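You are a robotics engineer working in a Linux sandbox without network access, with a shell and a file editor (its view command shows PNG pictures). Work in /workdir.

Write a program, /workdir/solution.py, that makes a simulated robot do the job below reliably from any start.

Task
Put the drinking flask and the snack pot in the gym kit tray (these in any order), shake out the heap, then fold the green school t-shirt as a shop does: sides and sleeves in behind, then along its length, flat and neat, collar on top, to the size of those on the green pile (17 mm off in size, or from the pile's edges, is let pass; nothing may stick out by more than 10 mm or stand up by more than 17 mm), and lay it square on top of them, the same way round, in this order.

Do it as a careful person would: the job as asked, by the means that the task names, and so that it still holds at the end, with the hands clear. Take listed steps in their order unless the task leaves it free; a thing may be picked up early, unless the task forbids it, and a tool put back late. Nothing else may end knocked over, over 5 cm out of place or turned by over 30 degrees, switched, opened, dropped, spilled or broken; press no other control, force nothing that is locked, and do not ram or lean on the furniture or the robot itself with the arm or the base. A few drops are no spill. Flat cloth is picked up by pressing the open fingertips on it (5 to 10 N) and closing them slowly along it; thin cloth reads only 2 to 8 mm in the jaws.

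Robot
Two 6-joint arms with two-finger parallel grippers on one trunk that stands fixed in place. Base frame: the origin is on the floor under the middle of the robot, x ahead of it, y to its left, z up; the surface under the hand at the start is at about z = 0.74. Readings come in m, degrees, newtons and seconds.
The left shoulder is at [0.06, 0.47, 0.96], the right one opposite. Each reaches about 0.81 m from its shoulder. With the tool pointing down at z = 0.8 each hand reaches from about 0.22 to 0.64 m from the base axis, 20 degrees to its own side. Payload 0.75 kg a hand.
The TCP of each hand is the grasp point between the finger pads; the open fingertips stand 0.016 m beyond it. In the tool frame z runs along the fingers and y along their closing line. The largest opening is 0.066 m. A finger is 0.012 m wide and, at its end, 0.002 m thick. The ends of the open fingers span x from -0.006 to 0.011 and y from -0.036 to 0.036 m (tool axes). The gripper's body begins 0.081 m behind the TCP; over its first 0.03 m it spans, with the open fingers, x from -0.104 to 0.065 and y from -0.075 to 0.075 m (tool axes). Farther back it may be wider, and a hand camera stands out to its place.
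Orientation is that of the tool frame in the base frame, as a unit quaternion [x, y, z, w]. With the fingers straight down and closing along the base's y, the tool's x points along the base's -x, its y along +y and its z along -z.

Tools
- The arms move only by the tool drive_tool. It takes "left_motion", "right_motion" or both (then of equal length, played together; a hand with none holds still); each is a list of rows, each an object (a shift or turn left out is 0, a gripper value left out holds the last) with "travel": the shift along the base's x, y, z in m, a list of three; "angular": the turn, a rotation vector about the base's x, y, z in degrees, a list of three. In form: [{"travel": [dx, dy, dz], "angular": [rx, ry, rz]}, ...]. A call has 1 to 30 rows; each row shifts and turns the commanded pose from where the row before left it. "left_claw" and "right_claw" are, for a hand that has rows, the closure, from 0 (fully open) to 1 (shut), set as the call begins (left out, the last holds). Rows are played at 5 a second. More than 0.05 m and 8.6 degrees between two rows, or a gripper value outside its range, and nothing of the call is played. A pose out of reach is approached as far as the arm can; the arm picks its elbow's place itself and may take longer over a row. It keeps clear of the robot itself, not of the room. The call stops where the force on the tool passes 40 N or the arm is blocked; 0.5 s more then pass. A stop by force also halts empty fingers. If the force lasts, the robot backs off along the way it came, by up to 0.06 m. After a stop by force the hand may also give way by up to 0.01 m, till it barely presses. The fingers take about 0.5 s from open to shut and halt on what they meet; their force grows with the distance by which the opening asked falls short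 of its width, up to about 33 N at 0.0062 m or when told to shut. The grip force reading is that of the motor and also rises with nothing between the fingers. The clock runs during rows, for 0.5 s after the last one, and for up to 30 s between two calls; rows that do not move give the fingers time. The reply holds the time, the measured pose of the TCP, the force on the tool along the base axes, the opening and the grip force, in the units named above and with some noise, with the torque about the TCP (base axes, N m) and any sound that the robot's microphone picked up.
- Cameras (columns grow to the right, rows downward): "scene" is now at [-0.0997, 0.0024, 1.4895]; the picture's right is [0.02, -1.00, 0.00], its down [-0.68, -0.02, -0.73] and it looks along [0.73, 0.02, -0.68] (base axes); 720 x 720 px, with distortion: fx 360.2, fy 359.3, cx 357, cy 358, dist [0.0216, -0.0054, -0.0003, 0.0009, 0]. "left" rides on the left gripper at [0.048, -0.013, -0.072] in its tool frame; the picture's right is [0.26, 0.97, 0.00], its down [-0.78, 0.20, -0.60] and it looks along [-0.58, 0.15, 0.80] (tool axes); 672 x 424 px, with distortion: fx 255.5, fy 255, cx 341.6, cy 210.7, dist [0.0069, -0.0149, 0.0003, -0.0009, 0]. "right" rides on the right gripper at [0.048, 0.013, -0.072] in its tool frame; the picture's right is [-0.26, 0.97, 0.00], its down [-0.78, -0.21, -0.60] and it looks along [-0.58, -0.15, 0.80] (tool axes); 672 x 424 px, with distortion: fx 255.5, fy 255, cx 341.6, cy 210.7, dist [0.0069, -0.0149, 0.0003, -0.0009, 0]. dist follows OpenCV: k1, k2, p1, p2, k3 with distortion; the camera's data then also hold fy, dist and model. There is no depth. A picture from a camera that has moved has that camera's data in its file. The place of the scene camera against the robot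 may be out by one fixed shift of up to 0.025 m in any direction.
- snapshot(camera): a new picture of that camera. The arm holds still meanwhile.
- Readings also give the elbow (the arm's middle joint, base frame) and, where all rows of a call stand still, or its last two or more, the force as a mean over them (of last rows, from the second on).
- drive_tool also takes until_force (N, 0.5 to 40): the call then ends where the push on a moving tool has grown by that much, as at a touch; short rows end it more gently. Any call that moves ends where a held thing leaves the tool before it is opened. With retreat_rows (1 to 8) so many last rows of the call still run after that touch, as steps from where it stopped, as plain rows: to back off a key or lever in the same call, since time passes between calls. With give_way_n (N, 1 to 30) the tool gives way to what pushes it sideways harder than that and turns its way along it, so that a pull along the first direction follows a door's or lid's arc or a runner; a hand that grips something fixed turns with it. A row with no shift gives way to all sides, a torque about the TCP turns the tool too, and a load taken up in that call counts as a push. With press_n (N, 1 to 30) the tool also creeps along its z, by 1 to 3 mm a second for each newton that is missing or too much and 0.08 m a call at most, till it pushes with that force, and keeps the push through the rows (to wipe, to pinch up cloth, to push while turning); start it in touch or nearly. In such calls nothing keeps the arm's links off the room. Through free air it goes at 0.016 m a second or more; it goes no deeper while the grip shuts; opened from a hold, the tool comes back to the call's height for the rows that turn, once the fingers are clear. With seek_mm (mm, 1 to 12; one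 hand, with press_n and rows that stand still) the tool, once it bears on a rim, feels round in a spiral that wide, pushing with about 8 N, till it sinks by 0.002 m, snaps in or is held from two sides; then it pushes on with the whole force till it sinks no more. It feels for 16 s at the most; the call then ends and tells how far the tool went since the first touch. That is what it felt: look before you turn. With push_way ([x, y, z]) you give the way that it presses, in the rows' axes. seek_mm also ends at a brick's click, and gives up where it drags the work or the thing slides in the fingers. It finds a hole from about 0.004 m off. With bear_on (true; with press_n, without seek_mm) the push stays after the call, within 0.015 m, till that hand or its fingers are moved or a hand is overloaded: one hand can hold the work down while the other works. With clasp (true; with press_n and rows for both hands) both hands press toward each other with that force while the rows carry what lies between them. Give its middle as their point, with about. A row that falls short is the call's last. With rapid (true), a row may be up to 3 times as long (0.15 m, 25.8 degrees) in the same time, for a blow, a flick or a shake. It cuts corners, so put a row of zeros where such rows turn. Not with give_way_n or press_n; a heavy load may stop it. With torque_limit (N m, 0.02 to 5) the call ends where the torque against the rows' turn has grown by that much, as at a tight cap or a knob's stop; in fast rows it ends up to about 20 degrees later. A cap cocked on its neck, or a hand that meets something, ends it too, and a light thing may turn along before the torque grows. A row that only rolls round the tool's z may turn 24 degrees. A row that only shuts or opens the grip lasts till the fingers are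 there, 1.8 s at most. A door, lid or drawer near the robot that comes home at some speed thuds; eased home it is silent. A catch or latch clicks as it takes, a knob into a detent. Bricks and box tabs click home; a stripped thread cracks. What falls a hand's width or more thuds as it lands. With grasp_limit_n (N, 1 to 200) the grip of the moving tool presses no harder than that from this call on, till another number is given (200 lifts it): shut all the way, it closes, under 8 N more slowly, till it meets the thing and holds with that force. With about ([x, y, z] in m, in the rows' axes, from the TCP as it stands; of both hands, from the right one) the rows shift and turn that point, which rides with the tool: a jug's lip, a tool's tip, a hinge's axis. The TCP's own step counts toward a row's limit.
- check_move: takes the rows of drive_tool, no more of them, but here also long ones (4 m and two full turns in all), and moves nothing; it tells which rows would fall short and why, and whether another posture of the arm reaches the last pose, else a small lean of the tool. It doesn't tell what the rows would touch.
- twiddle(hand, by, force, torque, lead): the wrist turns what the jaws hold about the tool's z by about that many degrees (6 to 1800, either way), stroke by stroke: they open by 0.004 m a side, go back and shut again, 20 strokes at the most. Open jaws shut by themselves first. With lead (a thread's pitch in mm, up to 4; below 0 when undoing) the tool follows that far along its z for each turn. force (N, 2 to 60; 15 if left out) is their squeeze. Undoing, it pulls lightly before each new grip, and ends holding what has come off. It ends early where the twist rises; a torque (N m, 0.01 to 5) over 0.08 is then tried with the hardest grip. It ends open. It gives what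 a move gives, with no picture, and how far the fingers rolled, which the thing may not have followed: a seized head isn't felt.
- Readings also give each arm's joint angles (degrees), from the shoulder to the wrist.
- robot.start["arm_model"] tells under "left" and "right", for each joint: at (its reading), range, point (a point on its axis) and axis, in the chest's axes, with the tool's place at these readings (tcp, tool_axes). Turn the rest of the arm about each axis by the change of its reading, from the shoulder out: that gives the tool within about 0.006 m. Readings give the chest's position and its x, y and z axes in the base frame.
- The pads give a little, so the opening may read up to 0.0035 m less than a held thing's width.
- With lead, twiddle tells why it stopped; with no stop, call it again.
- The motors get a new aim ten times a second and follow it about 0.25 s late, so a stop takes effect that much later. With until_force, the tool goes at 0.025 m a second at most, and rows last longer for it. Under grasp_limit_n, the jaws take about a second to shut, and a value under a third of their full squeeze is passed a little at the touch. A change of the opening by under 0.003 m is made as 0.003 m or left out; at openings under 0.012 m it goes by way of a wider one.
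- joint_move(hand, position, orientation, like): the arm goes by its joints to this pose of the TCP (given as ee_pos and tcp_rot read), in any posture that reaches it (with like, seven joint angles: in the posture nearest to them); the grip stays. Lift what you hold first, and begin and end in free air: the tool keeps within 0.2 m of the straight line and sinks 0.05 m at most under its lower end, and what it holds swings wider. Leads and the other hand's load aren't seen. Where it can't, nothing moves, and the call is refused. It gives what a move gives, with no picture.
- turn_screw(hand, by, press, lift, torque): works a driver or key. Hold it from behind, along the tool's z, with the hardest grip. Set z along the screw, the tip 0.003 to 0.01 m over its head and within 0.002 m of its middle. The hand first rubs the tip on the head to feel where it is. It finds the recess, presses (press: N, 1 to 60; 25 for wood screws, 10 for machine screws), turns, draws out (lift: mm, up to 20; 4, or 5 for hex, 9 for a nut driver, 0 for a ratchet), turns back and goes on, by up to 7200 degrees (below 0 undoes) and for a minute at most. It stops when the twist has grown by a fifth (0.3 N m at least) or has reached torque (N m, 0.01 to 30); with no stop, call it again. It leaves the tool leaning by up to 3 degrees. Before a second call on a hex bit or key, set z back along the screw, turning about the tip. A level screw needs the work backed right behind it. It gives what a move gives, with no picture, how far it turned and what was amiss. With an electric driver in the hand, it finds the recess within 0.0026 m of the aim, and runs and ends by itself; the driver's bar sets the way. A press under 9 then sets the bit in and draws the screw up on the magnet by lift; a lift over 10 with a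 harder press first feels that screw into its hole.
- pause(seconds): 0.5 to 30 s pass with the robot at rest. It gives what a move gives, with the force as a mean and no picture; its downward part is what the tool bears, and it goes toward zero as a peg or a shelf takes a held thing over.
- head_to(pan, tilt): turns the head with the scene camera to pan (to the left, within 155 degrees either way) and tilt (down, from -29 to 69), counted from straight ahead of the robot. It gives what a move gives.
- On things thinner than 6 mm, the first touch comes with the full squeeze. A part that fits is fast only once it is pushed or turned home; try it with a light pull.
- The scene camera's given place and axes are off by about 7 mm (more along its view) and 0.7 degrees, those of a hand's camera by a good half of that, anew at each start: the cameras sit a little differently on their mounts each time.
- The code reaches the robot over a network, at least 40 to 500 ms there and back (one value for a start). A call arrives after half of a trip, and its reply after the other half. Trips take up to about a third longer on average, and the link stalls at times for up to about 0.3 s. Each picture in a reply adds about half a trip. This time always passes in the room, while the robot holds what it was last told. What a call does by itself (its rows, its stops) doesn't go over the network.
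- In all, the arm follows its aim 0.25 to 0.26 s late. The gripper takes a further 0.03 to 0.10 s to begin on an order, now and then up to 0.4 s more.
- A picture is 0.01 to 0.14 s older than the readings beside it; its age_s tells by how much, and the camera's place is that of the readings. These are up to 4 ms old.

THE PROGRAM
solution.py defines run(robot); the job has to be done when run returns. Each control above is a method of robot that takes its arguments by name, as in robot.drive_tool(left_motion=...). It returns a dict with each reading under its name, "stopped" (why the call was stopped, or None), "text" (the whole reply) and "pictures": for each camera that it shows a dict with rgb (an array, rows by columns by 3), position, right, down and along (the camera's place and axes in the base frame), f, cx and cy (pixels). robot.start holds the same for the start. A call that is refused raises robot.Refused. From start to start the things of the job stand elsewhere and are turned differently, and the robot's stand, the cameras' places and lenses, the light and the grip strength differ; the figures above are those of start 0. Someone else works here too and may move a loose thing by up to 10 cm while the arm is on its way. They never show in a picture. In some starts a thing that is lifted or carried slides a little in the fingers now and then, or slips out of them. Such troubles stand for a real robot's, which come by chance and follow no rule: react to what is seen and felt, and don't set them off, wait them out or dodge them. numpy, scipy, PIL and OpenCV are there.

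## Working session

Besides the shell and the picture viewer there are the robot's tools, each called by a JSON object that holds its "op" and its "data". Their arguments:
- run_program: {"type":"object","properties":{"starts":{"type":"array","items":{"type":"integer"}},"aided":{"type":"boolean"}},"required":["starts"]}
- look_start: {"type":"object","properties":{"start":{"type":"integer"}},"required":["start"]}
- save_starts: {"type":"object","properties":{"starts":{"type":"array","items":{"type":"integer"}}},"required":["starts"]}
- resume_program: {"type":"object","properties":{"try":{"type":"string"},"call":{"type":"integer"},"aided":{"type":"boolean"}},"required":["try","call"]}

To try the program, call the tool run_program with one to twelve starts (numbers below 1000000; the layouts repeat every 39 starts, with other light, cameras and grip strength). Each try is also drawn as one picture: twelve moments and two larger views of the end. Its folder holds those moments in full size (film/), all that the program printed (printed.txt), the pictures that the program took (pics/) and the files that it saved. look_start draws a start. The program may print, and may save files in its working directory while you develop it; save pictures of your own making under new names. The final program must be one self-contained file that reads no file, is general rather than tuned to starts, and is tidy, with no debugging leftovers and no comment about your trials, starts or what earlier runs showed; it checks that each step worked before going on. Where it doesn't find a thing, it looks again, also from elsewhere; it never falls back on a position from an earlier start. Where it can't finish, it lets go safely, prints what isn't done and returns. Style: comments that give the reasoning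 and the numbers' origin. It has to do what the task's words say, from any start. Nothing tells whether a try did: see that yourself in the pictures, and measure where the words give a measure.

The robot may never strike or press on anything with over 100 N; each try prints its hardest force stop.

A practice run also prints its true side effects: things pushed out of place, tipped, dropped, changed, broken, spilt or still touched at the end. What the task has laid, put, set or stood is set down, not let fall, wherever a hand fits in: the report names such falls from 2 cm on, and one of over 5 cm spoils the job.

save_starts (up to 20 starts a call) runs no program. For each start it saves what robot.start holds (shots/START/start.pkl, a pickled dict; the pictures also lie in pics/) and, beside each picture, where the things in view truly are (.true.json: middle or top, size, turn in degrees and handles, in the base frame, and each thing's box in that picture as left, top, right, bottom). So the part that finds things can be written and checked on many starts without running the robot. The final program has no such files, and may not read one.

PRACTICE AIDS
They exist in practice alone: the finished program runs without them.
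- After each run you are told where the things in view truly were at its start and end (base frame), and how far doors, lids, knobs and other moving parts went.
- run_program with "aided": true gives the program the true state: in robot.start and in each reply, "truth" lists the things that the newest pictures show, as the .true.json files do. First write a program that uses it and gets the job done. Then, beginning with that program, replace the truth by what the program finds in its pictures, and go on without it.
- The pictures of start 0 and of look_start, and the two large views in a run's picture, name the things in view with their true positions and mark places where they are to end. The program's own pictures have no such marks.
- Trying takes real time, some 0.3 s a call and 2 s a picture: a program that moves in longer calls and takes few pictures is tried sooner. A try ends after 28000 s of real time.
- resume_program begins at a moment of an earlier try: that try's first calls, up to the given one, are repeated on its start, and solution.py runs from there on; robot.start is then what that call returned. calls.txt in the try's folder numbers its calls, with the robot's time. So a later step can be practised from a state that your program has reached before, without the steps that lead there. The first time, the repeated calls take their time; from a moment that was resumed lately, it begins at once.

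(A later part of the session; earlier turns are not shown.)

```bash
cd /workdir; cat dev/pile.py dev/job.py dev/e1.py dev/m1.py dev/debug.py
```

```text
# ----------------------------------------------------------------------------------------------
# Onto the pile
# ----------------------------------------------------------------------------------------------
BOARD_LEFT = -0.165         # y of the board's left edge
MEETING = -0.213            # y of the pile's middle at which both hands work on it, clear of the tray
CHEST = 0.025               # the height of the folded shirt's chest over what it lies on


def push_pile(bench, aside):
    """The right hand's open fingertips push the pile so far to the left. Two points keep it square.
    They have to pass over the board and under the upper shirt, so they feel for the ground first."""
    push = way(bench.pile[2] + 90) * np.sign(aside)
    turn = tool(bench.pile[2] + 90, 25, bearing(push))      # leant, the fingers keep off the shirts on top
    start = bench.pile[:2] - push * (PACKET_WIDE / 2 + FINGER_EDGE + 0.024)
    end, back = start + push * (abs(aside) + 0.024), -turn.apply(UP)
    bench.go({"right": [(at(bench.aim["right"][0], max(bench.aim["right"][0][2] - TABLE, 0.16)), None),
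                        (at(start, 0.015) + back * 0.14, turn), (at(start, 0.015), None)]}, claw=0)
    bench.press(["right"], 3, rows=10)
    height = bench.tip("right")[2] - TABLE + 0.016 - (BOARD if start[1] < BOARD_LEFT else 0)
    bench.go({"right": [(at(start, height + 0.02), None), (at(start, height), None), (at(end, height), None), (None, None)]},
             speed=0.06)
    off = at(end - push * 0.02, height)
    bench.go({"right": [(off, None), (off + back * 0.15, None), (PARK["right"] + (0, -0.1, 0), tool(40))]})


def draw_pile_near(bench):
    """The left arm is too short for the pile, so the pile comes some way to meet it."""
    bench.pile = bench.find("pile", near=(bench.pile, 0.13))
    for attempt in range(4):
        if -0.015 < bench.pile[1] - MEETING < 0.02:
            return
        push_pile(bench, MEETING - bench.pile[1])
        before, bench.pile = bench.pile, bench.find("pile", near=(bench.pile, 0.13))
        bench.pile_drawn += bench.pile[1] - before[1]
    raise Trouble("the pile does not slide")


def push_pile_back(bench):
    """Its outline changes with a third shirt on it, so the print on top tells how far it goes."""
    for attempt in range(4):
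        if bench.pile_drawn < 0.025:        # half of the 5 cm that count as in place
            return
        before = see_pile(bench, PILE_TOP + CHEST)[1]
        push_pile(bench, -bench.pile_drawn)
        gone = see_pile(bench, PILE_TOP + CHEST)[1] - before
        log('BACK', np.round(gone, 3), 'of', round(bench.pile_drawn, 3))  #dbg
        bench.pile, bench.pile_drawn = bench.pile + gone, bench.pile_drawn + gone[1]
    raise Trouble("the pile does not slide back")


def see_packet(bench):
    """Checks the folded shirt. Returns its picture, the pose of its crease, its length, and how far to
    the left of its middle line the sun lies."""
    cloth = see_shirt(bench, 0.012)
    pose, length, widths = cloth.oblong(0)
    sun = in_shirt(pose, see_sun(cloth.view, on_shirt(pose, (length - 0.112, 0)), CHEST))
    log('PACKET', np.round(pose, 3), round(length, 3), np.round(widths, 3), 'sun', np.round(sun - (length, 0), 3), len(cloth.print))  #dbg
    # Its rounded sides make it seem 6 mm wider than it is.
    if abs(length - PACKET_LONG) > 0.025 or np.abs(widths - 0.006 - PACKET_WIDE).max() > 0.025 or abs(sun[1]) > 0.025:
        raise Trouble("the length is not folded neatly")
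    return cloth, pose, length, sun[1]


def grips_pose(bench):
    """Midway between the hands, and the bearing square to them."""
    left, right = bench.spot("left"), bench.spot("right")
    return np.r_[(left + right) / 2, bearing(left - right) - 90]


def lay_on_pile(bench):
    """Both hands draw the folded shirt onto the pile by the corners of its crease, where all layers are
    joined. Its open end trails, so no flap can fall out. Returns the pose that its print should have."""
    see_packet(bench)
    draw_pile_near(bench)
    cloth, pose, length, aside = see_packet(bench)
    below = see_pile(bench, PILE_TOP)[1]
    # With sun over sun the collars agree. Any error in length is shared between the two ends.
    goal = np.r_[on_shirt(below, ((length - PACKET_LONG) / 2, aside)), below[2]]
    take_hold(bench, corner_grips(cloth, pose, 0.007), 0.054)
    start, half = grips_pose(bench), bench.span() / 2 + 0.004
    skew = start[2] - pose[2]
    end = np.r_[on_shirt(goal, (0.153 - length, in_shirt(pose, start)[1] - aside)), goal[2] + skew]    # 0.153: sun to neck, and the pinch
    log('END', 'below', np.round(below, 3), 'goal', np.round(goal, 3), 'end', np.round(end, 3), 'half', round(half, 3), 'skew', round(skew, 1))  #dbg

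    def follow(stations, speed, lags=dict.fromkeys(HANDS, 0)):
        """Stations are (middle, yaw, height)."""
        carry(bench, {hand: [(at(xy + way(yaw + 90) * half * SIDE[hand], height) - lags[hand], corner_turn(hand, yaw, 22))
                             for xy, yaw, height in stations] for hand in HANDS}, speed=speed)

    # It swings round its open end to beyond the pile, and comes over the far edge askew to miss the tray.
    over, askew = PILE_TOP + 0.045, 42 - end[2]
    follow([(start[:2], start[2], 0.04), (start[:2] + (0.015, -0.07), start[2] + 22, over),
            (on_shirt(end, (0.18, -0.01)), 42, over), (on_shirt(end, (0.12, -0.015)), end[2] + askew * 0.57, over - 0.005),
            (on_shirt(end, (0.065, -0.008)), end[2] + askew * 0.18, over - 0.012),
            (on_shirt(end, (0.025, -0.005)), end[2], PILE_TOP + 0.024)], 0.09)
    for attempt in range(4):
        # The camera's error is the same for both suns. Cloth can be drawn, but hardly pushed.
        sun = see_sun(bench.look(), on_shirt(goal, (0.01, 0)), PILE_TOP + CHEST)
        held, (ahead, left) = grips_pose(bench), -in_shirt(goal, sun)
        turn = end[2] - held[2]
        log('STEER', round(ahead, 4), round(left, 4), round(turn, 1))  #dbg
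        if ahead > -0.004 and abs(left) < 0.004 and abs(turn) < 1.5 or attempt == 3:
            break
        middle = sun + turned(held[:2] - sun, turn) + turned((min(ahead, 0.002), left), goal[2])
        follow([(middle, end[2], PILE_TOP + 0.017)], 0.05, {hand: bench.lag(hand) for hand in HANDS})
    let_go(bench, HANDS, 0.022)
    bench.go({hand: [(bench.aim[hand][0] + np.r_[way(end[2] + 135 * SIDE[hand]) * 0.035, rise], None) for rise in (0.008, 0.08)]
              for hand in HANDS}, speed=0.1)
    bench.go({"left": [(at((0.38, 0.1), 0.13), tool(-90, 35))], "right": [(PARK["right"] + (0, -0.1, 0), tool(0))]}, claw=0); bench.picture("left")  #dbg
    bench.park()
    return goal


def check_on_pile(bench, goal):
    """Print up, square, and nothing hanging over. The pile's own foot seems to stick out by 2 to 3 cm
    on the two sides that face the head."""
    top, found = see_pile(bench, PILE_TOP + CHEST)
    outline = in_shirt(bench.pile, top.outline)
    beyond = np.r_[outline.max(0), -outline.min(0)] - np.tile((PACKET_LONG, PACKET_WIDE), 2) / 2 - (0, 0.02, 0.03, 0)
    log('CHECK', 'print', len(top.print), np.round(in_shirt(goal, found), 3), round(found[2] - goal[2], 1), 'beyond', np.round(beyond, 3)); pile_truth('LAID')  #dbg
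    if np.abs(in_shirt(goal, found)).max() > 0.02 or abs(found[2] - goal[2]) > 12 or beyond.max() > 0.025:
        raise Trouble("the shirt does not lie square on the pile")


# ----------------------------------------------------------------------------------------------
# The job
# ----------------------------------------------------------------------------------------------
def lay_aside(bench):
    """An empty hand makes way. Whatever cloth is held comes down on the bare table and is let go."""
    held = holding(bench)
    if len(held) == 1:
        bench.park([OTHER[held[0]]])
    if held:
        shift = np.array([0, max(-0.08 - min(bench.spot(hand)[1] for hand in held), 0), 0])
        ends = {hand: np.clip(bench.tip(hand) + shift, (0.28, -1, TABLE + 0.1), (0.55, 0.42, 2)) for hand in held}
        bench.move({hand: [(at(bench.tip(hand), end[2] - TABLE), None), (end, None),
                           aloft(hand, end[:2], 0.055, yaw_of(bench.wish[hand]))] for hand, end in ends.items()})
    let_go(bench, HANDS)
    bench.park()


def fetch(bench):
    """If the shirt lies on the pile or elsewhere beyond the left hand, the right one brings it back."""
    try:
        cloth, floor = see_shirt(bench, 0.012), 0.01
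        if loose_ends(cloth):
            return
        spot = from_plan(np.unravel_index(np.argmin(cloth.outside), cloth.mask.shape))      # deepest in the cloth
    except Trouble:
        spot, floor = bench.pile[:2], PILE_TOP + 0.015
    press_on(bench, {"right": (spot, pinch_turn("right", spot, outwards("right", spot)))}, 0.05, floor, 5)
    if shut(bench, ["right"], rows=6):
        carry(bench, {"right": [aloft("right", xy, height) for xy, height in
                                ((spot, 0.15), (spot, 0.56), ((0.38, 0.08), 0.56), ((0.42, 0.08), 0.06))]})
    lay_aside(bench)


def fold_shirt(bench):
    """Cloth that has gone wrong is hard to put right in place, so any failure leads back to a heap."""
    for attempt in range(5):
        try:
            if attempt:
                lay_aside(bench)
                fetch(bench)
                push_pile_back(bench)
            bench.pile = bench.find("pile", near=((0.38, -0.31), 0.15))
            pickle.dump(bench.pile, open('pile.pkl', 'wb'))  #dbg
            hands = shake_out(bench)
            second_side(bench, hands, *first_side(bench, *hands))
            fold_length(bench, *turn_strip(bench, hands[1]))
            check_on_pile(bench, lay_on_pile(bench))
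            return
        except Trouble as trouble:
            print(f"The fold has failed: {trouble}.")
            log('TROUBLE', trouble)  #dbg
            if bench.reply['clock'] > 230: raise  #dbg
    raise Trouble("the shirt would not fold")


def run(robot):
    bench = Bench(robot)
    steps = [("calibrate the head camera", Bench.calibrate),
             ("put the flask and the snack pot in the tray", stow),
             ("shake out the shirt, fold it and lay it on the pile", fold_shirt),
             ("push the pile back to its place", push_pile_back)]
    for number, (_, step) in enumerate(steps):
        try:
            step(bench)
            pickle.dump((bench.fix, bench.offset, bench.balance, bench.hand_balance, bench.mount), open('cal.pkl', 'wb'))  #dbg
        except Trouble as trouble:
            print(f"Stopped, as {trouble}. Not done: " + "; ".join(task for task, _ in steps[number:]) + ".")
            try:
                lay_aside(bench)
            except Trouble as further:
                print(f"The hands have not made way, as {further}.")
            return
    inspect(bench)  #dbg
    print("Done.")

def run(robot):
    b=resumed(robot,'028_start46')
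    b.park()
    fold_length(b,*turn_strip(b,'left'))
    check_on_pile(b,lay_on_pile(b))
    push_pile_back(b)
    inspect(b)
run=guarded(run)

run=guarded(run)

# ---- development only
import os, time, pickle, sys
START=int(os.getcwd().split('start')[-1].split('_')[0]) if 'start' in os.path.basename(os.getcwd()) else 0
_T0=time.time(); _LOG=open('log.txt','a') if 'runs' in os.getcwd() else sys.stdout
TRUTH=[None]; PICS=[]
def log(*a):
    print(*a,file=_LOG,flush=True)
def truth(name='green school t-shirt'):
    t=[x for x in (TRUTH[0] or []) if x['name']==name]
    return t[0] if t else None
_move=Arms.move; _pic=Arms.picture; _NCALL=[0]
def _caller():
    f=sys._getframe(2)
    while f.f_code.co_name in('go','carry','follow'): f=f.f_back
    return f
def _lmove(s,paths,*a,**k):
    stop=_move(s,paths,*a,**k); r=s.reply
    o='[%4.0f|%5.1f] %s'%(time.time()-_T0,r['clock'],(_caller()).f_code.co_name[:12].ljust(12))
    for h in paths:
        z=s.turn(h).apply(UP)
        o+=' %s %s e=%s l=%.0f F=%s w=%.1f'%(h[0].upper(),np.round(s.tip(h),3),np.round((s.tip(h)-s.aim[h][0])*1000).astype(int),np.degrees(np.arccos(min(-z[2],1))),np.round(r[h+'_contact_force']).astype(int),r[h+'_width']*1000)
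    ex=[l for l in r['text'].split('\n') if not l.startswith(('left_','right_','clock','chest','head','left joints allow','right joints allow','stops so far'))]
    log(o,*ex); _state(s)
    return stop
def _lpic(s,camera):
    r=s.robot.snapshot(camera=camera); TRUTH[0]=r.get('truth') or TRUTH[0]; t=truth()
    f=sorted(x for x in os.listdir('pics') if x.endswith(camera+'.png'))
    f=f[-1] if f else '?'
    log('  pic',f,*((t['own_corners'],t.get('neck'),'open',t['lies_open'],'top',t['top_z']) if t and camera=='scene' else ()))
    PICS.append(dict(file=f,reply={k:v for k,v in s.reply.items() if k not in('pictures','truth')},truth=TRUTH[0],aim={h:(s.aim[h][0],s.aim[h][1].as_quat()) for h in HANDS},wish={h:s.wish[h].as_quat() for h in HANDS}))
    pickle.dump(PICS,open('pics.pkl','wb')); _state(s)
    return r['pictures'][camera]
Arms.move=_lmove; Arms.picture=_lpic

_locate=locate
def locate(view,balance,name,near,within):
    p,q=_locate(view,balance,name,near,within)
    N={'pot':'snack pot','flask':'drinking flask','tray':'gym kit tray','pile':'folded green t-shirt'}
    t=truth(N.get(name))
    log('  locate',name,np.round(p,3),'q=%.2f'%q,*(('err',np.round((p[:2]-t['centre'][:2])*1000)) if t else ()))
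    return p,q
def guarded(f):
    def run(robot):
        try: f(robot)
        except Exception as e:
            import traceback; log(traceback.format_exc()); print('ERR',repr(e)[:100])
    return run
def resumed(robot,run_dir):
    """dev: a Bench in the state of an earlier run at this moment"""
    d='/workdir/runs/'+run_dir; now=robot.start['clock']; log('resume at',now,sorted(robot.start)[:4])
    b=Bench(robot)
    b.fix,b.offset,b.balance,b.hand_balance,b.mount=(pickle.load(open(d+"/cal.pkl","rb"))+(0,))[:5]
    pickle.dump((b.fix,b.offset,b.balance,b.hand_balance),open('cal.pkl','wb'))
    if os.path.exists(d+'/pile.pkl'): b.pile=pickle.load(open(d+'/pile.pkl','rb')); pickle.dump(b.pile,open('pile.pkl','wb'))
    if os.path.exists(d+'/states.pkl'): S=pickle.load(open(d+'/states.pkl','rb'))
    else: S=[dict(p,clock=p['reply']['clock']) for p in pickle.load(open(d+'/pics.pkl','rb'))]
    p=[p for p in S if p['clock']<=now+0.05][-1]
    for h in HANDS:
        b.aim[h]=(p['aim'][h][0],Rotation.from_quat(p['aim'][h][1])); b.wish[h]=Rotation.from_quat(p['wish'][h]) if 'wish' in p else b.aim[h][1]
    STATES.append(p)
    return b
STATES=[]
def _state(s):
    STATES.append(dict(clock=s.reply['clock'],aim={h:(s.aim[h][0],s.aim[h][1].as_quat()) for h in HANDS},wish={h:s.wish[h].as_quat() for h in HANDS}))
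    pickle.dump(STATES,open('states.pkl','wb'))
def pile_truth(tag):
    for t in TRUTH[0] or []:
        if t['name']=='green school t-shirt': log(tag,'shirt',t['centre'],t['corners'],t['top_z'])
    log(tag,'pile',[(t['centre'],t['yaw']) for t in TRUTH[0] or [] if t['name']=='folded green t-shirt'])

def inspect(b):
    b.go({'right':[(at(b.pile[:2]+(-0.01,-0.013),0.27),tool(0,-22)),(None,None),(None,None)]},claw=0); b.picture('right')
    b.park(['right']); b.look(); pile_truth('END')
```

```bash
cd /workdir; cat dev/motion.py dev/camera.py dev/bench.py
```

```text
import math

import cv2
import numpy as np
from scipy import ndimage, optimize
from scipy.spatial.transform import Rotation

# ----------------------------------------------------------------------------------------------
# The arms
# ----------------------------------------------------------------------------------------------
HANDS = ("left", "right")
SIDE = {"left": 1.0, "right": -1.0}
OTHER = {"left": "right", "right": "left"}
SHOULDER = {hand: np.array([0.06, 0.47 * SIDE[hand], 0.96]) for hand in HANDS}
UPPER_ARM, FOREARM, WRIST_TO_TCP = 0.3059, 0.300, 0.200     # link lengths from arm_model
TCP_TO_TIP = 0.016
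TABLE = 0.74
UP = np.array([0.0, 0.0, 1.0])
FINGERS_DOWN = Rotation.from_quat([0, 1, 0, 0])


class Trouble(Exception):
    """A step went wrong in a way that its caller has to deal with."""


def unit(v):
    return np.asarray(v, float) / max(np.linalg.norm(v), 1e-9)


def way(degrees):
    return np.array([math.cos(math.radians(degrees)), math.sin(math.radians(degrees))])


def bearing(v):
    return math.degrees(math.atan2(v[1], v[0]))


def wrap(degrees, period=360.0):
    return (degrees + period / 2) % period - period / 2


def at(xy, height):
    """The point so high above the table."""
    return np.array([xy[0], xy[1], TABLE + height])


def leaning(lean, towards):
    """The turn that swings hanging fingers by `lean` degrees towards that bearing."""
    return Rotation.from_rotvec([*(way(towards - 90) * lean), 0], degrees=True)


def tool(yaw=0.0, lean=0.0, towards=None):
    """Fingers down, closing across the bearing `yaw`, then leant (by default towards `yaw`)."""
    return (leaning(lean, yaw if towards is None else towards)
            * Rotation.from_euler("z", yaw, degrees=True) * FINGERS_DOWN)


def yaw_of(turn):
    return bearing(turn.apply((0, 1, 0))) - 90


def outwards(hand, point):
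    return bearing(np.asarray(point)[:2] - SHOULDER[hand][:2])


def posture(hand, tip, turn):
    """Inverse kinematics: the wrist's distance from the shoulder, then the angles of the shoulder and
    of the wrist's three joints."""
    wrist = tip - turn.apply(UP) * (WRIST_TO_TCP + TCP_TO_TIP) - SHOULDER[hand]
    span = np.clip(np.linalg.norm(wrist), 0.1, UPPER_ARM + FOREARM - 0.001)
    rise = math.atan2(math.hypot(wrist[0], wrist[1]), wrist[2])
    upper = rise - math.acos((UPPER_ARM ** 2 + span ** 2 - FOREARM ** 2) / (2 * UPPER_ARM * span))
    fore = rise + math.acos((FOREARM ** 2 + span ** 2 - UPPER_ARM ** 2) / (2 * FOREARM * span))
    axes = (Rotation.from_euler("ZY", [math.atan2(wrist[1], wrist[0]), fore]).inv() * turn).as_matrix()
    roll, spin = bearing(axes[:2, 2]), bearing((-axes[2, 0], axes[2, 1]))
    # The upper arm stands 11.3 degrees ahead of the shoulder's reading.
    return span, math.degrees(upper) - 11.3, roll, bearing((axes[2, 2], math.hypot(*axes[:2, 2]))), spin


def reachable(hand, tip, turn):
    """Keeps off the joints' ends (70, 126 and 175 degrees) and the two singular postures. Close to full
    stretch, 0.606 m, the joints' friction reads as tens of newtons at the tool."""
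    span, shoulder, roll, pitch, spin = posture(hand, tip, turn)
    return 0.2 < span < 0.588 and shoulder < 69 and 14 < pitch < 122 and abs(roll) < 130 and abs(spin) < 168


def within_reach(hand, tip, turn):
    """`turn`, leant from or to the shoulder by as little as lets the arm get there; else None."""
    towards = outwards(hand, tip)
    for lean in sorted(range(-40, 111, 2), key=abs):
        if reachable(hand, tip, leaning(lean, towards) * turn):
            short = lean - 2 * np.sign(lean)
            while abs(lean - short) > 0.3:
                middle = (short + lean) / 2
                if reachable(hand, tip, leaning(middle, towards) * turn):
                    lean = middle
                else:
                    short = middle
            return leaning(lean, towards) * turn
    return None


def blend(first, second, share):
    return Rotation.from_rotvec((second * first.inv()).as_rotvec() * share) * first


class Arms:
    """Moves the fingertips through way points. A way point is (tip, turn); None keeps either."""

    def __init__(self, robot):
        self.robot = robot
        self.reply = robot.start if "left_ee_pos" in robot.start else robot.pause(seconds=0.5)
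        self.aim, self.wish = {}, {}
        self.offset = {hand: np.zeros(3) for hand in HANDS}     # from the readings to the truth
        for hand in HANDS:
            self.take_over(hand)

    def take_over(self, hand):
        """After a stop the robot's commanded pose is the measured one."""
        self.aim[hand] = (self.tip(hand), self.turn(hand))
        self.wish[hand] = self.turn(hand)

    def turn(self, hand):
        return Rotation.from_quat(self.reply[hand + "_tcp_rot"])

    def tip(self, hand):
        return self.reply[hand + "_ee_pos"] + self.offset[hand] + self.turn(hand).apply(UP) * TCP_TO_TIP

    def opening(self, hand):
        return self.reply[hand + "_width"]

    def plan(self, paths, speed, rows, rapid):
        """The poses of all rows, five a second; the hands pass their way points together."""
        factor = 3 if rapid else 1
        longest, widest = min(speed * 0.2, 0.046 * factor), 8.4 * factor
        poses = {hand: [self.aim[hand]] for hand in paths}
        wish = {hand: self.wish[hand] for hand in paths}
        for leg in range(max(map(len, paths.values()))):
            ends = {}
            for hand, path in paths.items():
                tip, turn = path[leg] if leg < len(path) else (None, None)
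                ends[hand] = (poses[hand][-1][0] if tip is None else np.asarray(tip, float),
                              wish[hand] if turn is None else turn)
            count = max(rows[leg] if leg < len(rows) else 1, *(
                math.ceil(np.linalg.norm(ends[hand][0] - poses[hand][-1][0]) / longest - 1e-6)
                for hand in paths))
            while True:
                steps = {hand: self.leg(hand, poses[hand][-1][0], wish[hand], *ends[hand], count)
                         for hand in paths}
                sharpest = max(math.degrees((b[1] * a[1].inv()).magnitude()) for hand in paths
                               for a, b in zip([poses[hand][-1]] + steps[hand], steps[hand]))
                if sharpest <= widest:
                    break
                count = math.ceil(count * min(sharpest / widest, 30) + 0.01)
                if count > 120:
                    raise Trouble("no smooth way for the wrist")
            for hand in paths:
                poses[hand] += steps[hand]
                wish[hand] = ends[hand][1]
        return poses, wish

    def leg(self, hand, tip, turn, end_tip, end_turn, count):
        steps = []
        for share in np.arange(1, count + 1) / count:
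            point = tip + (end_tip - tip) * share
            pose = within_reach(hand, point, blend(turn, end_turn, share))
            if pose is None:
                raise Trouble(f"the {hand} hand cannot reach {np.round(point, 3)}")
            steps.append((point, pose))
        return steps

    def move(self, paths, speed=0.23, rows=(), claw=None, **options):
        """Plays the paths ({hand: way points}); `rows` are the least rows for each leg.
        Returns why the robot stopped short, or None."""
        poses, wish = self.plan(paths, speed, rows, options.get("rapid", False))
        motions = {}
        for hand in paths:
            tcp = [tip - turn.apply(UP) * TCP_TO_TIP for tip, turn in poses[hand]]
            turns = [turn for _, turn in poses[hand]]
            motions[hand] = [
                {"travel": (tcp[i + 1] - tcp[i]).tolist(),
                 "angular": (turns[i + 1] * turns[i].inv()).as_rotvec(degrees=True).tolist()}
                for i in range(len(tcp) - 1)]
            closure = claw.get(hand) if isinstance(claw, dict) else claw
            if closure is not None:
                options[hand + "_claw"] = closure
        for first in range(0, len(motions[hand]), 30):
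            try:
                self.reply = self.robot.drive_tool(
                    **{hand + "_motion": motions[hand][first:first + 30] for hand in paths}, **options)
            except self.robot.Refused as refusal:
                raise Trouble(f"a move was refused: {refusal}") from refusal
            stop = self.reply["stopped"] or ("out of reach" if "out of reach" in self.reply["text"] else None)
            if stop:
                for hand in paths:
                    self.take_over(hand)
                return stop
        for hand in paths:
            self.aim[hand], self.wish[hand] = poses[hand][-1], wish[hand]
        return None

    def picture(self, camera):
        return self.robot.snapshot(camera=camera)["pictures"][camera]


# ----------------------------------------------------------------------------------------------
# The cameras
# ----------------------------------------------------------------------------------------------
class View:
    """A picture with its camera. `fix` corrects the camera's place (m) and its aim (rad)."""

    def __init__(self, picture, fix=(0.0,) * 6):
        self.picture = picture
        self.rgb = picture["rgb"]
        self.place = np.array(picture["position"], float) + fix[:3]
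        given = Rotation.from_matrix(np.array([picture[key] for key in ("right", "down", "along")]).T)
        self.axes = (Rotation.from_rotvec(fix[3:]) * given).as_matrix()
        self.focal = np.array([picture["f"], picture.get("fy", picture["f"])])
        self.centre = np.array([picture["cx"], picture["cy"]])
        self.dist = np.array(picture.get("dist", np.zeros(5)), float)

    def pixel(self, points):
        local = (np.asarray(points, float) - self.place) @ self.axes
        depth = np.maximum(local[..., 2], 1e-3)
        x, y = local[..., 0] / depth, local[..., 1] / depth
        k1, k2, p1, p2, k3 = self.dist
        square = np.minimum(x * x + y * y, 3.0)     # the lens model holds inside the picture only
        radial = 1 + square * (k1 + square * (k2 + square * k3))
        return np.stack([x * radial + 2 * p1 * x * y + p2 * (square + 2 * x * x),
                         y * radial + 2 * p2 * x * y + p1 * (square + 2 * y * y)], -1) * self.focal + self.centre

    def ray(self, pixels):
        flat = ((np.asarray(pixels, float) - self.centre) / self.focal).reshape(-1, 1, 2)
        flat = cv2.undistortPoints(flat, np.eye(3), self.dist).reshape(-1, 2)
        return (np.c_[flat, np.ones(len(flat))] @ self.axes.T).reshape(*np.shape(pixels)[:-1], 3)

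    def on_plane(self, pixels, height):
        """x and y of what these pixels show, if it is so high above the table."""
        rays = self.ray(pixels)
        return self.place[:2] + rays[..., :2] * (TABLE + height - self.place[2]) / rays[..., 2:]

    def sample(self, image, points):
        pixels = self.pixel(points).astype(np.float32)
        return cv2.remap(image, pixels[..., 0], pixels[..., 1], cv2.INTER_LINEAR)


def finger_fit(view, tip, turn, opening, side, shifts):
    """How well one open finger, a dark wedge against the table, fits at each shift in the picture."""
    def darkness(along, beyond):
        along, beyond = np.broadcast_arrays(np.atleast_1d(along), beyond)
        points = tip + turn.apply(np.c_[np.full(along.size, FINGER_EDGE), side * (opening / 2 + beyond), along])
        spots = view.pixel(points)[None] + shifts[:, None]
        return ndimage.map_coordinates(dark, [spots[..., 1], spots[..., 0]], order=1).mean(1)

    grey = cv2.cvtColor(view.rgb, cv2.COLOR_RGB2GRAY).astype(np.float32)
    column, row = np.round(view.pixel(tip)).astype(int)
    bright = np.percentile(grey[max(row - 30, 0):row + 30, max(column - 40, 0):column + 40], 70)
    dark = np.clip((0.85 - grey / bright) / 0.65, 0, 1)
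    back = np.linspace(0.002, 0.022, 6)
    beside = darkness(-back[:4], -0.006) + darkness(-back[:3], 0.010 + 0.6 * back[:3])
    return darkness(-back, 0.001 + 0.2 * back) - beside / 3 - darkness(0.005, np.array([-0.002, 0.001, 0.004])) / 2


FINGER_EDGE = 0.006     # tool x of the finger's edge that faces the head: half its width


def square(reach, step):
    steps = np.arange(-reach, reach + step / 2, step)
    return np.stack(np.meshgrid(steps, steps), -1).reshape(-1, 2)


def see_fingertips(shots):
    """For each shot (hand, view, tip, turn, opening) that shows both fingers: the hand, the point
    between their ends and its pixel. All are off by about the same shift, that of the camera."""
    shifts = square(30, 1.0)                        # 25 mm, 7 mm and 0.7 degrees, with room to spare
    fits = [ndimage.maximum_filter(finger_fit(*shot[1:], side, shifts).reshape(61, 61), 5)
            for shot in shots for side in (1, -1)]
    shifts = shifts[np.argmax(ndimage.gaussian_filter(sum(fits), 1))] + square(5, 0.25)
    found = []
    for hand, view, tip, turn, opening in shots:
        fits = np.array([finger_fit(view, tip, turn, opening, side, shifts) for side in (1, -1)])
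        if fits.max(1).min() > 0.35:
            point = tip + turn.apply((FINGER_EDGE, 0, 0))
            found.append((hand, point, view.pixel(point) + shifts[fits.argmax(1)].mean(0)))
    return found


def finger_gap_offset(view, tip, turn):
    """How far to one side a hand's camera sees the gap between its open fingers, black against the table."""
    across, edges = np.arange(0, 0.065, 0.0005), []
    for side in (1, -1):
        line = tip + turn.apply(np.c_[0 * across - FINGER_EDGE, across * side, 0 * across - 0.016])
        bright = ndimage.grey_closing(view.sample(view.rgb, line[None])[0].max(1), 11)     # without thin shadows
        edges.append(across[np.argmax(bright < 0.4 * np.median(bright[:40]))])
    return (edges[0] - edges[1]) / 2


def fit_camera(picture, sightings):
    """The correction of the head camera, and of each arm's readings, that puts the fingertips where
    they were seen. Also gives by how many pixels each sighting is missed."""
    hands, points, pixels = (np.array(part) for part in zip(*sightings))
    likely = np.array([0.016] * 3 + [math.radians(0.7)] * 3 + [0.004] * 4)

    def misses(fix):
        offsets = np.where((hands == "left")[:, None], [*fix[6:8], 0], [*fix[8:], 0])
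        return View(picture, fix[:6]).pixel(points + offsets) - pixels

    fix = optimize.least_squares(lambda fix: np.r_[misses(fix).ravel(), fix / likely * 0.7], np.zeros(10),
                                 x_scale=likely, loss="soft_l1", f_scale=1.5).x
    return fix[:6], {"left": np.r_[fix[6:8], 0], "right": np.r_[fix[8:], 0]}, np.linalg.norm(misses(fix), axis=1)


# ----------------------------------------------------------------------------------------------
# The robot at its table
# ----------------------------------------------------------------------------------------------
PARK = {"left": at((0.33, 0.40), 0.22), "right": at((0.33, -0.42), 0.22)}   # hides nothing from the head
BOARD_SIDE = ((0.52, -0.28), 0.28)      # where the right hand can work: middle and radius
FOUND = 0.35                            # least outline fit; things in full view reach 0.5 to 0.9


def closure(opening):
    return 1 - min(opening / 0.066, 1)


class Bench(Arms):
    """The arms together with the head camera, which is calibrated on their own fingertips."""

    def __init__(self, robot):
        super().__init__(robot)
        self.fix, self.balance = np.zeros(6), np.ones(3)       # the head camera's error and colour cast
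        self.mount, self.hand_balance = 0.0, np.ones(3)         # the same for the right hand's camera
        self.pile, self.pile_drawn = None, 0.0      # its pose, and how far it has been pushed to the left

    def look(self):
        return View(self.picture("scene"), self.fix)

    def lag(self, hand):
        """How far the soft arm rests from its command."""
        return self.tip(hand) - self.aim[hand][0]

    def go(self, paths, **options):
        """A move that has to arrive."""
        stop = self.move(paths, **options)
        if stop:
            raise Trouble(f"a move was stopped: {stop}")

    def spot(self, hand):
        return self.tip(hand)[:2]

    def span(self):
        return np.linalg.norm(self.spot("left") - self.spot("right"))

    def press(self, hands, force, rows, **options):
        """Feels down for what is below. The command creeps on under the tips, by 1 mm for 1.2 N."""
        stop = self.move({hand: [(None, None)] for hand in hands}, rows=[rows],
                         press_n=force, push_way=[0, 0, -1], **options)
        for hand in hands:
            self.aim[hand] = (np.r_[self.aim[hand][0][:2], self.tip(hand)[2] - force / 1200], self.aim[hand][1])
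        return stop

    def grip(self, hands, opening, rows=4):
        """The rows move by a hair: in still ones the robot waits up to 5 s on fingers that creep."""
        return self.move({hand: [(self.aim[hand][0] - UP * 0.0011 * (1 - row % 2), None) for row in range(rows)]
                          for hand in hands}, claw=closure(opening))

    def park(self, hands=HANDS):
        """Straight up off whatever is below, then aside. The way point between them makes a wrist that
        is wound up by half a turn or more go back the way it came."""
        paths = {}
        for hand in hands:
            tip, turn = self.aim[hand]
            above, (_, _, roll, _, spin) = at(tip, max(tip[2] - TABLE, 0.14)), posture(hand, tip, turn)
            unwound = turn * Rotation.from_euler("z", -(roll + spin) / 2, degrees=True)
            paths[hand] = [(above, None), ((above + PARK[hand]) / 2, blend(unwound, tool(), 0.25)), (PARK[hand], tool())]
        self.go(paths, claw=0)

    def calibrate(self):
        """The head camera's data are out by up to 5 cm on the table. The fingertips, held just over
        its bare parts, near and far, tie the picture to the arms."""
        self.reply = self.robot.head_to(pan=0, tilt=45)
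        stations = [{"left": (0.29, 0.37), "right": (0.28, -0.10)}, {"left": (0.56, 0.38), "right": (0.47, -0.12)}]
        facing = tool(0, -15)       # leant towards the head, the fingers are seen at full length
        shots = []
        for aside in (0, 0.02, -0.02):
            for station in stations:
                self.go({hand: [(at(self.aim[hand][0], max(self.aim[hand][0][2] - TABLE, 0.15)), None),
                                (at(np.add(xy, (-abs(aside), aside)), 0.15), facing),
                                (at(np.add(xy, (-abs(aside), aside)), 0.02), None)]
                         for hand, xy in station.items()}, claw=0)
                picture = self.picture("scene")
                shots += [(hand, View(picture), self.tip(hand), self.turn(hand), self.opening(hand)) for hand in HANDS]
            sightings = see_fingertips(shots)
            if len(sightings) >= 4:
                fix, offset, misses = fit_camera(picture, sightings)
                if np.sum(misses < 2) >= 4:
                    self.fix, self.offset, self.balance = fix, offset, table_grey(View(picture, fix))
                    close = self.hand_view()
                    self.hand_balance = table_grey(close)
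                    self.mount = finger_gap_offset(close, self.tip("right"), self.turn("right"))
                    for hand in HANDS:
                        self.aim[hand] = (self.aim[hand][0] + offset[hand], self.aim[hand][1])
                    return
        raise Trouble("the head camera does not find the fingertips")

    def hand_view(self):
        """From the right hand. Its camera sits up to a centimetre off its given place."""
        return View(self.picture("right"), np.r_[self.offset["right"] - self.turn("right").apply((0, self.mount, 0)), 0, 0, 0])

    def find(self, name, view=None, near=BOARD_SIDE, least=FOUND):
        """The pose of a solid thing. What the head misses, hidden or washed out by the light, the right
        hand's camera looks for too. Then the arms move, and both look again."""
        for station in (at((0.50, -0.28), 0.17), PARK["right"], at((0.46, -0.15), 0.2), None):
            view = view or self.look()
            pose, fit = locate(view, self.balance, name, *near)
            if fit > least:
                return pose
            close = self.hand_view()
            pose, fit = locate(close, self.hand_balance, name, *near)
            if fit > FOUND:
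                # That camera's aim is out by some degrees; the tray, seen by both, tells how much.
                (here, first), (there, second) = (locate(*camera, "tray", *BOARD_SIDE)
                                                  for camera in ((view, self.balance), (close, self.hand_balance)))
                agreed = min(first, second) > FOUND and np.linalg.norm(here[:2] - there[:2]) < 0.04
                return pose + (here - there) * agreed
            if station is not None:
                self.go({hand: [(self.aim[hand][0] + UP * 0.05, None), end]
                         for hand, end in zip(HANDS, ((PARK["left"], tool()), (station, tool(0, 10))))})
            view, near = None, BOARD_SIDE
        raise Trouble(f"the {name} is not to be seen")

    def see_from_hand(self, colour, around):
        """Where the right hand's camera sees the middle of this colour, near the point `around` and on
        its level; None if it doesn't."""
        view = self.hand_view()
        ground = np.asarray(around) + np.c_[square(0.06, 0.002), np.zeros(61 * 61)]
        weights = view.sample(likeness(view, self.hand_balance, *colour), ground[None])[0]
        return weights @ ground / weights.sum() if weights.sum() > 60 else None
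```

```bash
cd /workdir; cat dev/cloth.py dev/handle.py
```

```text
# ----------------------------------------------------------------------------------------------
# Seeing the shirt
# ----------------------------------------------------------------------------------------------
CELL = 0.002
PLAN = np.stack(np.meshgrid(np.arange(0.19, 0.93, CELL), np.arange(-0.46, 0.52, CELL), indexing="ij"), -1)


def from_plan(cells):
    return PLAN[0, 0] + np.asarray(cells, float) * CELL


def to_plan(points):
    return (np.asarray(points, float) - PLAN[0, 0]) / CELL


def resampled(ring, step):
    """Evenly spaced points round a closed outline."""
    ring = np.vstack([ring, ring[:1]])
    run = np.r_[0, np.cumsum(np.linalg.norm(np.diff(ring, axis=0), axis=1))]
    return np.stack([np.interp(np.arange(0, run[-1], step), run, part) for part in ring.T], -1)


# The flat shirt, measured in the head's picture: (up from the hem, to the left of the middle line).
# Hem corner, armpit, the sleeve's two corners, shoulder and the neck's point.
HALF = np.array([(0, 0.154), (0.24, 0.158), (0.232, 0.198), (0.322, 0.255), (0.376, 0.147), (0.42, 0.051)])
SHIRT_LONG = HALF[-1, 0]
EDGE = resampled(np.vstack([HALF, (0.40, 0), HALF[::-1] * (1, -1)]), 0.004)
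# The corners that it is handled by, each with a point 3 cm in along the corner's bisector.
CORNERS = {(name, side): np.array([tip, tip + 0.03 * way(inwards)]) * (1, side) for side in (1, -1)
           for name, tip, inwards in (("hem", HALF[0], -45), ("sleeve", HALF[3], -105))}


def printed(green, rgb):
    """The yellow sun and the white letters: holes in the green that hold far more red than it does."""
    cloth = green > 0.5
    red = rgb[..., 0].astype(float)
    return ndimage.binary_fill_holes(cloth) & ~cloth & (red > min(2 * np.median(np.r_[red[cloth], 0]) + 20, 235))


class Cloth:
    """The shirt as the head sees it, drawn from straight above as if it were `height` thick."""

    def __init__(self, view, balance, pile, height, on_pile=False):
        """The pile is blanked out; with `on_pile`, all but the pile and 10 cm around it."""
        ground, margin = np.dstack([PLAN, np.full(PLAN.shape[:2], TABLE + height)]), 0.2 if on_pile else 0.02
        hull = cv2.convexHull(view.pixel(placed(box(PILE_LONG + margin, PILE_WIDE + margin, 0, PILE_TALL), pile)).astype(np.int32))
        green = likeness(view, balance, *GREEN)
        green *= cv2.fillConvexPoly(np.zeros_like(green), hull, 1) == on_pile
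        self.view, green = view, view.sample(green, ground)
        parts, count = ndimage.label(ndimage.binary_closing(green > 0.5, iterations=2))
        sizes = np.bincount(parts.ravel(), minlength=2)[1:]
        self.mask = ndimage.binary_fill_holes(parts == 1 + np.argmax(sizes))
        self.area = self.mask.sum() * CELL ** 2
        if self.area < 0.008:
            raise Trouble("the shirt is not to be seen")
        self.points = PLAN[self.mask]
        self.outside = (ndimage.distance_transform_edt(~self.mask) - ndimage.distance_transform_edt(self.mask)) * CELL
        self.middle = self.points.mean(0)
        self.print = PLAN[printed(green, view.sample(view.rgb, ground)) & self.mask]
        outline = max(cv2.findContours(self.mask.astype(np.uint8), cv2.RETR_EXTERNAL, cv2.CHAIN_APPROX_NONE)[0], key=len)
        self.outline = resampled(ndimage.gaussian_filter1d(from_plan(outline[:, 0, ::-1]), 1.5, axis=0, mode="wrap"), CELL)

    def inwards(self, point, radius=0.04):
        """From a point of the outline into the cloth."""
        return unit(self.points[np.linalg.norm(self.points - point, axis=1) < radius].mean(0) - point)

    def corners(self, radius=0.04):
        """The outline's points where the cloth fills under 140 degrees of a circle round them."""
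        disc = cv2.getStructuringElement(cv2.MORPH_ELLIPSE, (2 * round(radius / CELL) + 1,) * 2).astype(np.float32)
        filled = cv2.filter2D(self.mask.astype(np.float32), -1, disc / disc.sum())
        angles = 360 * ndimage.map_coordinates(filled, to_plan(self.outline).T, order=1)
        sharpest = (angles == ndimage.minimum_filter1d(angles, 31, mode="wrap")) & (angles < 140)
        return self.outline[sharpest], angles[sharpest]

    def tips(self, point):
        """The outline's points that lie farther from `point` than their neighbours, farthest first."""
        far = np.linalg.norm(self.outline - point, axis=1)
        peaks = np.flatnonzero(far == ndimage.maximum_filter1d(far, 41, mode="wrap"))
        return self.outline[peaks[np.argsort(-far[peaks])]]

    def corner_near(self, tip, inner):
        """The outline's corner that is expected at `tip`, pointing away from `inner`; or None."""
        near = self.outline[np.linalg.norm(self.outline - tip, axis=1) < 0.035]
        return near[np.argmax(near @ (tip - inner))] if len(near) else None

    def pose_from_grips(self, left, right):
        """Laid down from two grips, the shirt lies doubled along the line between them. The pair of
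        points on its edge that best explains the outline tells which part lies where. Returns
        the pose of the part that reaches farthest towards the robot, and the mean misfit."""
        span, across = np.linalg.norm(left - right), unit(left - right)
        bins = np.arange(0.07, span - 0.04, 0.01)

        def free_edge(points, start, line):
            edge = np.zeros(len(bins) + 1)
            np.maximum.at(edge, np.digitize((points - start) @ line, bins), np.abs(beside(points, start, line)))
            return edge[1:-1]

        def misfit(pair):
            line = unit(pair[0] - pair[1])
            gaps = free_edge(EDGE, pair.mean(0) - line * span / 2, line) - seen
            # The crease may have rolled by some 2 cm either way.
            return np.minimum(np.abs(gaps - np.clip(np.median(gaps), -0.02, 0.03)), 0.03).mean()

        seen = free_edge(self.points, right, across)
        grips = np.array([point + unit((0.22, 0) - point) * 0.018 for point in EDGE[::2]])
        pairs = [np.array([first, second]) for first in grips[grips[:, 1] >= 0] for second in grips
                 if -0.025 < np.linalg.norm(first - second) - min(span, 0.48) < 0.05]
        pair = min(pairs, key=misfit)
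        error, depths = misfit(pair), beside(EDGE, pair[1], unit(pair[0] - pair[1]))
        if depths.max() > -depths.min():
            pair = pair * (1, -1)
        yaw = bearing(across) - bearing(pair[0] - pair[1])
        pose = np.r_[(left + right) / 2 - turned(pair.mean(0), yaw), yaw]
        return self.fit(pose, EDGE[beside(on_shirt(pose, EDGE), right, across) < -0.06]), error

    def gaps(self, points):
        """How far these points lie outside the cloth."""
        return ndimage.map_coordinates(self.outside, to_plan(points).T, order=1, mode="nearest")

    def fit(self, pose, edge=EDGE):
        """The pose near this one that lays these points of the flat shirt's edge on the outline."""
        for scale in (0.02, 0.005):
            pose = pose + optimize.least_squares(lambda step: self.gaps(on_shirt(pose + step, edge)), np.zeros(3),
                                                 loss="cauchy", f_scale=scale, x_scale=(0.01, 0.01, 3)).x
        return pose

    def nearest(self, point):
        return self.outline[np.argmin(np.linalg.norm(self.outline - point, axis=1))]

    def sides(self, pose, stations):
        """How far the cloth reaches to the right and left of the pose's line, at each station along it."""
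        along, aside = in_shirt(pose, self.points).T
        bands = [aside[np.abs(along - station) < 0.012] for station in stations]
        return np.array([(band.min(), band.max()) if len(band) else (0, 0) for band in bands]) + (-CELL / 2, CELL / 2)

    def rear(self, pose):
        """Where along the pose's line the cloth begins. A corner that stands up seems to lie farther off,
        so the middle one of five measures counts."""
        along, aside = in_shirt(pose, self.points).T
        return np.median([np.min(along[np.abs(aside - band) < 0.01], initial=along.mean())
                          for band in np.linspace(-0.06, 0.06, 5)]) - CELL / 2

    def oblong(self, yaw):
        """The shirt with its sides folded in, its collar roughly towards `yaw`: the pose of the middle of
        its straight end, its length, and its widths from that end to the collar."""
        pose = np.r_[self.middle, yaw]
        for _ in range(3):
            first, last = self.rear(pose), np.percentile(in_shirt(pose, self.points)[:, 0], 99.9)
            stations = np.linspace(first + 0.04, last - 0.04, 7)
            sides = self.sides(pose, stations)
            slope, aside = np.polyfit(stations - first, sides.mean(1), 1)
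            pose = np.r_[on_shirt(pose, (first, aside)), pose[2] + math.degrees(slope)]
        return pose, last - first, sides[:, 1] - sides[:, 0]


def beside(points, start, line):
    """How far the points lie to the right of this line."""
    return (points - start) @ (line[1], -line[0])


def on_shirt(pose, points):
    """Where points of the flat shirt lie; its pose is the middle of the hem and the collar's bearing."""
    return pose[:2] + np.asarray(points) @ np.array([way(pose[2]), way(pose[2] + 90)])


def in_shirt(pose, points):
    return (np.asarray(points)[..., :2] - pose[:2]) @ np.array([way(pose[2]), way(pose[2] + 90)]).T


def from_other_end(pose, length):
    return np.r_[on_shirt(pose, (length, 0)), wrap(pose[2] + 180)]


def see_shirt(bench, height=0.005):
    return Cloth(bench.look(), bench.balance, bench.pile, height)


def see_sun(view, near, height):
    """The middle of the sun on the chest, within 4 cm of `near`. Strong light bleaches its yellow, so it
    is known as a disc, 52 mm across, that holds more red than the cloth beside and beyond it."""
    def patch(reach):
        ahead, aside = np.arange(-0.024 - reach, 0.0365 + reach, 0.001), np.arange(-0.036 - reach, 0.0365 + reach, 0.001)
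        return np.stack(np.meshgrid(ahead, aside, indexing="ij"), -1)

    disc, around = ramp(-np.linalg.norm(patch(0), axis=2), -0.028, -0.024), patch(0.04) + near
    red = view.sample(view.rgb, np.dstack([around, np.full(around.shape[:2], TABLE + height)]))[..., 0]
    fits = cv2.matchTemplate(red.astype(np.float32), disc.astype(np.float32), cv2.TM_CCOEFF_NORMED)
    log('  sun', round(float(fits.max()), 2))  #dbg
    if fits.max() < 0.55:
        raise Trouble("the print on the chest does not show")
    return near - 0.04 + np.array(np.unravel_index(fits.argmax(), fits.shape)) * 0.001


def see_pile(bench, height):
    """The top of the pile, if it is so high, and the pose of its print: the sun's middle, and the
    bearing square to the letters. That tells of the top shirt alone, where the outline mixes them all."""
    top = Cloth(bench.look(), bench.balance, bench.pile, height, on_pile=True)
    if len(top.print) < 400:        # of 1450 cells
        raise Trouble("no print shows on top of the pile")
    sun = see_sun(top.view, top.print.mean(0) + way(bench.pile[2]) * 0.033, height)
    letters = top.print[np.linalg.norm(top.print - sun, axis=1) > 0.032]
    if len(letters) < 200:
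        raise Trouble("the letters on top of the pile are hidden")
    return top, np.r_[sun, wrap(bearing(np.linalg.eigh(np.cov(letters.T))[1][:, 0]), 180)]


# ----------------------------------------------------------------------------------------------
# Handling cloth
# ----------------------------------------------------------------------------------------------
NEAR_EDGE = 0.25        # nearer than this, an upright gripper would meet the robot's own platform
PINCH_REACH = 0.70      # from the shoulder; farther out the fingers lean too much for a firm pinch
HOLDS, FIRM = 0.0008, 0.0015    # empty jaws read 0, a pinch of front and back together 1.9 mm or more
PINCH, INSET = 0.04, 0.016      # the opening for a pinch, and how far in from the edge its middle lies
ASIDE = {"left": (0.33, 0.36), "right": (0.33, -0.32)}      # from here the hands hide none of the shirt
WIDEST = 0.495          # between two grips: the shirt's diagonal, less what the fingers take
# The hands' stations (x, height) that hang the shirt up, and that lay it with its lower end near or far.
HANG = (0.42, 0.46)
LAY_NEAR = [(0.26, 0.42), (0.28, 0.32), (0.37, 0.18), (0.49, 0.07), (0.605, 0.012)]
LAY_FAR = [(0.63, 0.42), (0.61, 0.32), (0.52, 0.18), (0.40, 0.07), (0.28, 0.012)]


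def in_reach(hand, xy):
    return xy[0] > NEAR_EDGE and np.linalg.norm(xy - SHOULDER[hand][:2]) < PINCH_REACH


def pinch_turn(hand, xy, yaw):
    """The tool's turn for a pinch: both fingertips level, closing as nearly across `yaw` as the
    reach allows."""
    out = outwards(hand, xy)
    options = [(abs(wrap(out + aside - yaw, 180)) + 0.2 * abs(aside) + lean + 2 * max(lean - 30, 0), out + aside, lean)
               for aside in range(-90, 91, 6) for lean in range(0, 51, 2)]
    for _, yaw, lean in sorted(options):
        if xy[0] > NEAR_EDGE + 0.002 * lean * way(yaw)[0]:
            turn = tool(yaw, lean)
            if all(reachable(hand, at(xy, height), turn) for height in (-0.01, 0.02)):
                return turn
    raise Trouble("the cloth is out of reach")


def press_on(bench, poses, opening, floor, force):
    """Presses the open fingertips on the cloth. poses: {hand: (xy, turn)}."""
    bench.go({hand: [(at(bench.aim[hand][0], max(bench.aim[hand][0][2] - TABLE, 0.07)), None),
                     (at(xy, floor + 0.09), turn), (at(xy, floor + 0.03), None)] for hand, (xy, turn) in poses.items()},
             claw=closure(opening))
    # The tips touch at a reading up to 7 mm off the table's height, so the last bit goes by feel.
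    bench.move({hand: [(at(xy, floor + 0.008) - bench.lag(hand), None)] for hand, (xy, _) in poses.items()}, speed=0.06)
    bench.press(poses, force, rows=5)


def shut(bench, hands, rows=3):
    """Returns the hands that then hold cloth."""
    for attempt in range(3):
        bench.grip(hands, 0, rows)
        if all(bench.opening(hand) < 0.02 for hand in hands):
            break
    return [hand for hand in holding(bench, hands) if bench.opening(hand) > FIRM]


def take_hold(bench, grips, opening=PINCH):
    """Pinches the cloth's edge. grips: {hand: (point on the edge, way inwards, the tool's turn or just its
    yaw)}. A hand that gets too little tries again: wider, harder and a little farther in."""
    for attempt in range(3):
        poses = {}
        for hand, (point, inwards, turn) in grips.items():
            spot = point + inwards * (INSET + 0.004 * attempt)
            poses[hand] = (spot, turn if isinstance(turn, Rotation) else pinch_turn(hand, spot, turn))
        press_on(bench, poses, opening + 0.005 * attempt, 0, 5.5 + attempt)
        got = shut(bench, grips, rows=6)
        grips = {hand: grip for hand, grip in grips.items() if hand not in got}
        if not grips:
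            return
        log('MISSED', list(grips))  #dbg
        bench.move({hand: [(bench.tip(hand) + UP * 0.02, None)] for hand in grips})     # pressed down, fingers jam
        let_go(bench, grips)
    raise Trouble("the fingers get no hold of the cloth")


def tip_grip(cloth, point):
    inwards = cloth.inwards(point)
    return point, inwards, bearing(inwards)


def holding(bench, hands=HANDS):
    return [hand for hand in hands if HOLDS < bench.opening(hand) < 0.025]


def carry(bench, paths, **options):
    """A move at whose end all its hands must still hold the cloth."""
    bench.go(paths, **options)
    if len(holding(bench, paths)) < len(paths):
        raise Trouble("the shirt has slipped from the fingers")


def let_go(bench, hands, opening=0.03):
    for attempt in range(4):            # a gripper may start late
        hands = [hand for hand in hands if bench.opening(hand) < opening - 0.004]
        if hands:
            bench.grip(hands, opening + 0.001 * attempt, rows=3)


def wipe_off(bench, ways, ends, rise=0.02):
    """The fingers open a little and leave sideways, which lays down the cloth that stood between them."""
    let_go(bench, HANDS, 0.016)
    bench.go({hand: [(bench.aim[hand][0] + np.r_[ways[hand] * 0.025, height], None) for height in (rise, 0.08)] + [ends[hand]]
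              for hand in HANDS})


def aloft(hand, xy, height, yaw=None):
    """A way point whose tool leans outwards the more the higher and farther it is, which keeps the
    wrist bent by some 35 degrees and the elbow well short of straight."""
    lean = 115 * height + 120 * max(np.linalg.norm(xy - SHOULDER[hand][:2]) - 0.52, 0)
    return at(xy, height), tool(outwards(hand, xy) if yaw is None else yaw, lean, outwards(hand, xy))


def abreast(ys, stations, yaws=None):
    """Paths through the stations (x, height) that keep each hand at its y."""
    return {hand: [aloft(hand, (x, ys[hand]), height, yaws and yaws[hand]) for x, height in stations] for hand in HANDS}


def lift(bench, paths):
    carry(bench, {hand: [(bench.aim[hand][0] + UP * 0.09, None)] + path for hand, path in paths.items()})


def shake(bench, ends, times=1):
    """Jerks the hanging shirt down and up again, to the way points {hand: end}."""
    carry(bench, {hand: [(tip - UP * 0.1, turn), (None, None), (tip, None), (None, None)] * times
                  for hand, (tip, turn) in ends.items()}, speed=0.7, rapid=True)


def see_sag(bench):
    """How far the middle of the cloth's upper edge hangs below the hands."""
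    view = bench.look()
    share, drop = np.meshgrid(np.linspace(0.3, 0.7, 50), np.arange(0, 0.22, 0.005))
    sheet = bench.tip("right") + (bench.tip("left") - bench.tip("right")) * share[..., None] - UP * drop[..., None]
    cloth = ndimage.uniform_filter(view.sample(likeness(view, bench.balance, *GREEN), sheet), 5) > 0.55
    return np.percentile(cloth.argmax(0), 70) * 0.005


def hang_taut(bench, right_y, yaws=None):
    """Both hands lift the shirt and shake it out. The pull is far too small to be felt, so they part
    by the slack that the sag of its upper edge shows. Returns the y of each hand."""
    ys = {"right": right_y, "left": right_y + bench.span() + 0.01}
    lift(bench, abreast(ys, [HANG], yaws))
    for attempt in range(4):
        shake(bench, {hand: path[0] for hand, path in abreast(ys, [HANG], yaws).items()})
        sag, span = see_sag(bench), ys["left"] - right_y
        log('SAG', round(sag, 3), 'span', round(span, 3))  #dbg
        if sag < 0.018 or span > WIDEST - 0.005:
            break
        ys["left"] += min(2.4 * sag ** 2 / span + 0.005, 0.06, WIDEST - span)     # a sagging rope's slack
    return ys


def spread(bench, paths):
    """Swings the hanging shirt out, so that its lower end lands first, and draws it flat."""
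    carry(bench, paths, speed=0.7, rows=[2, 2, 2, 3, 4], rapid=True)
```

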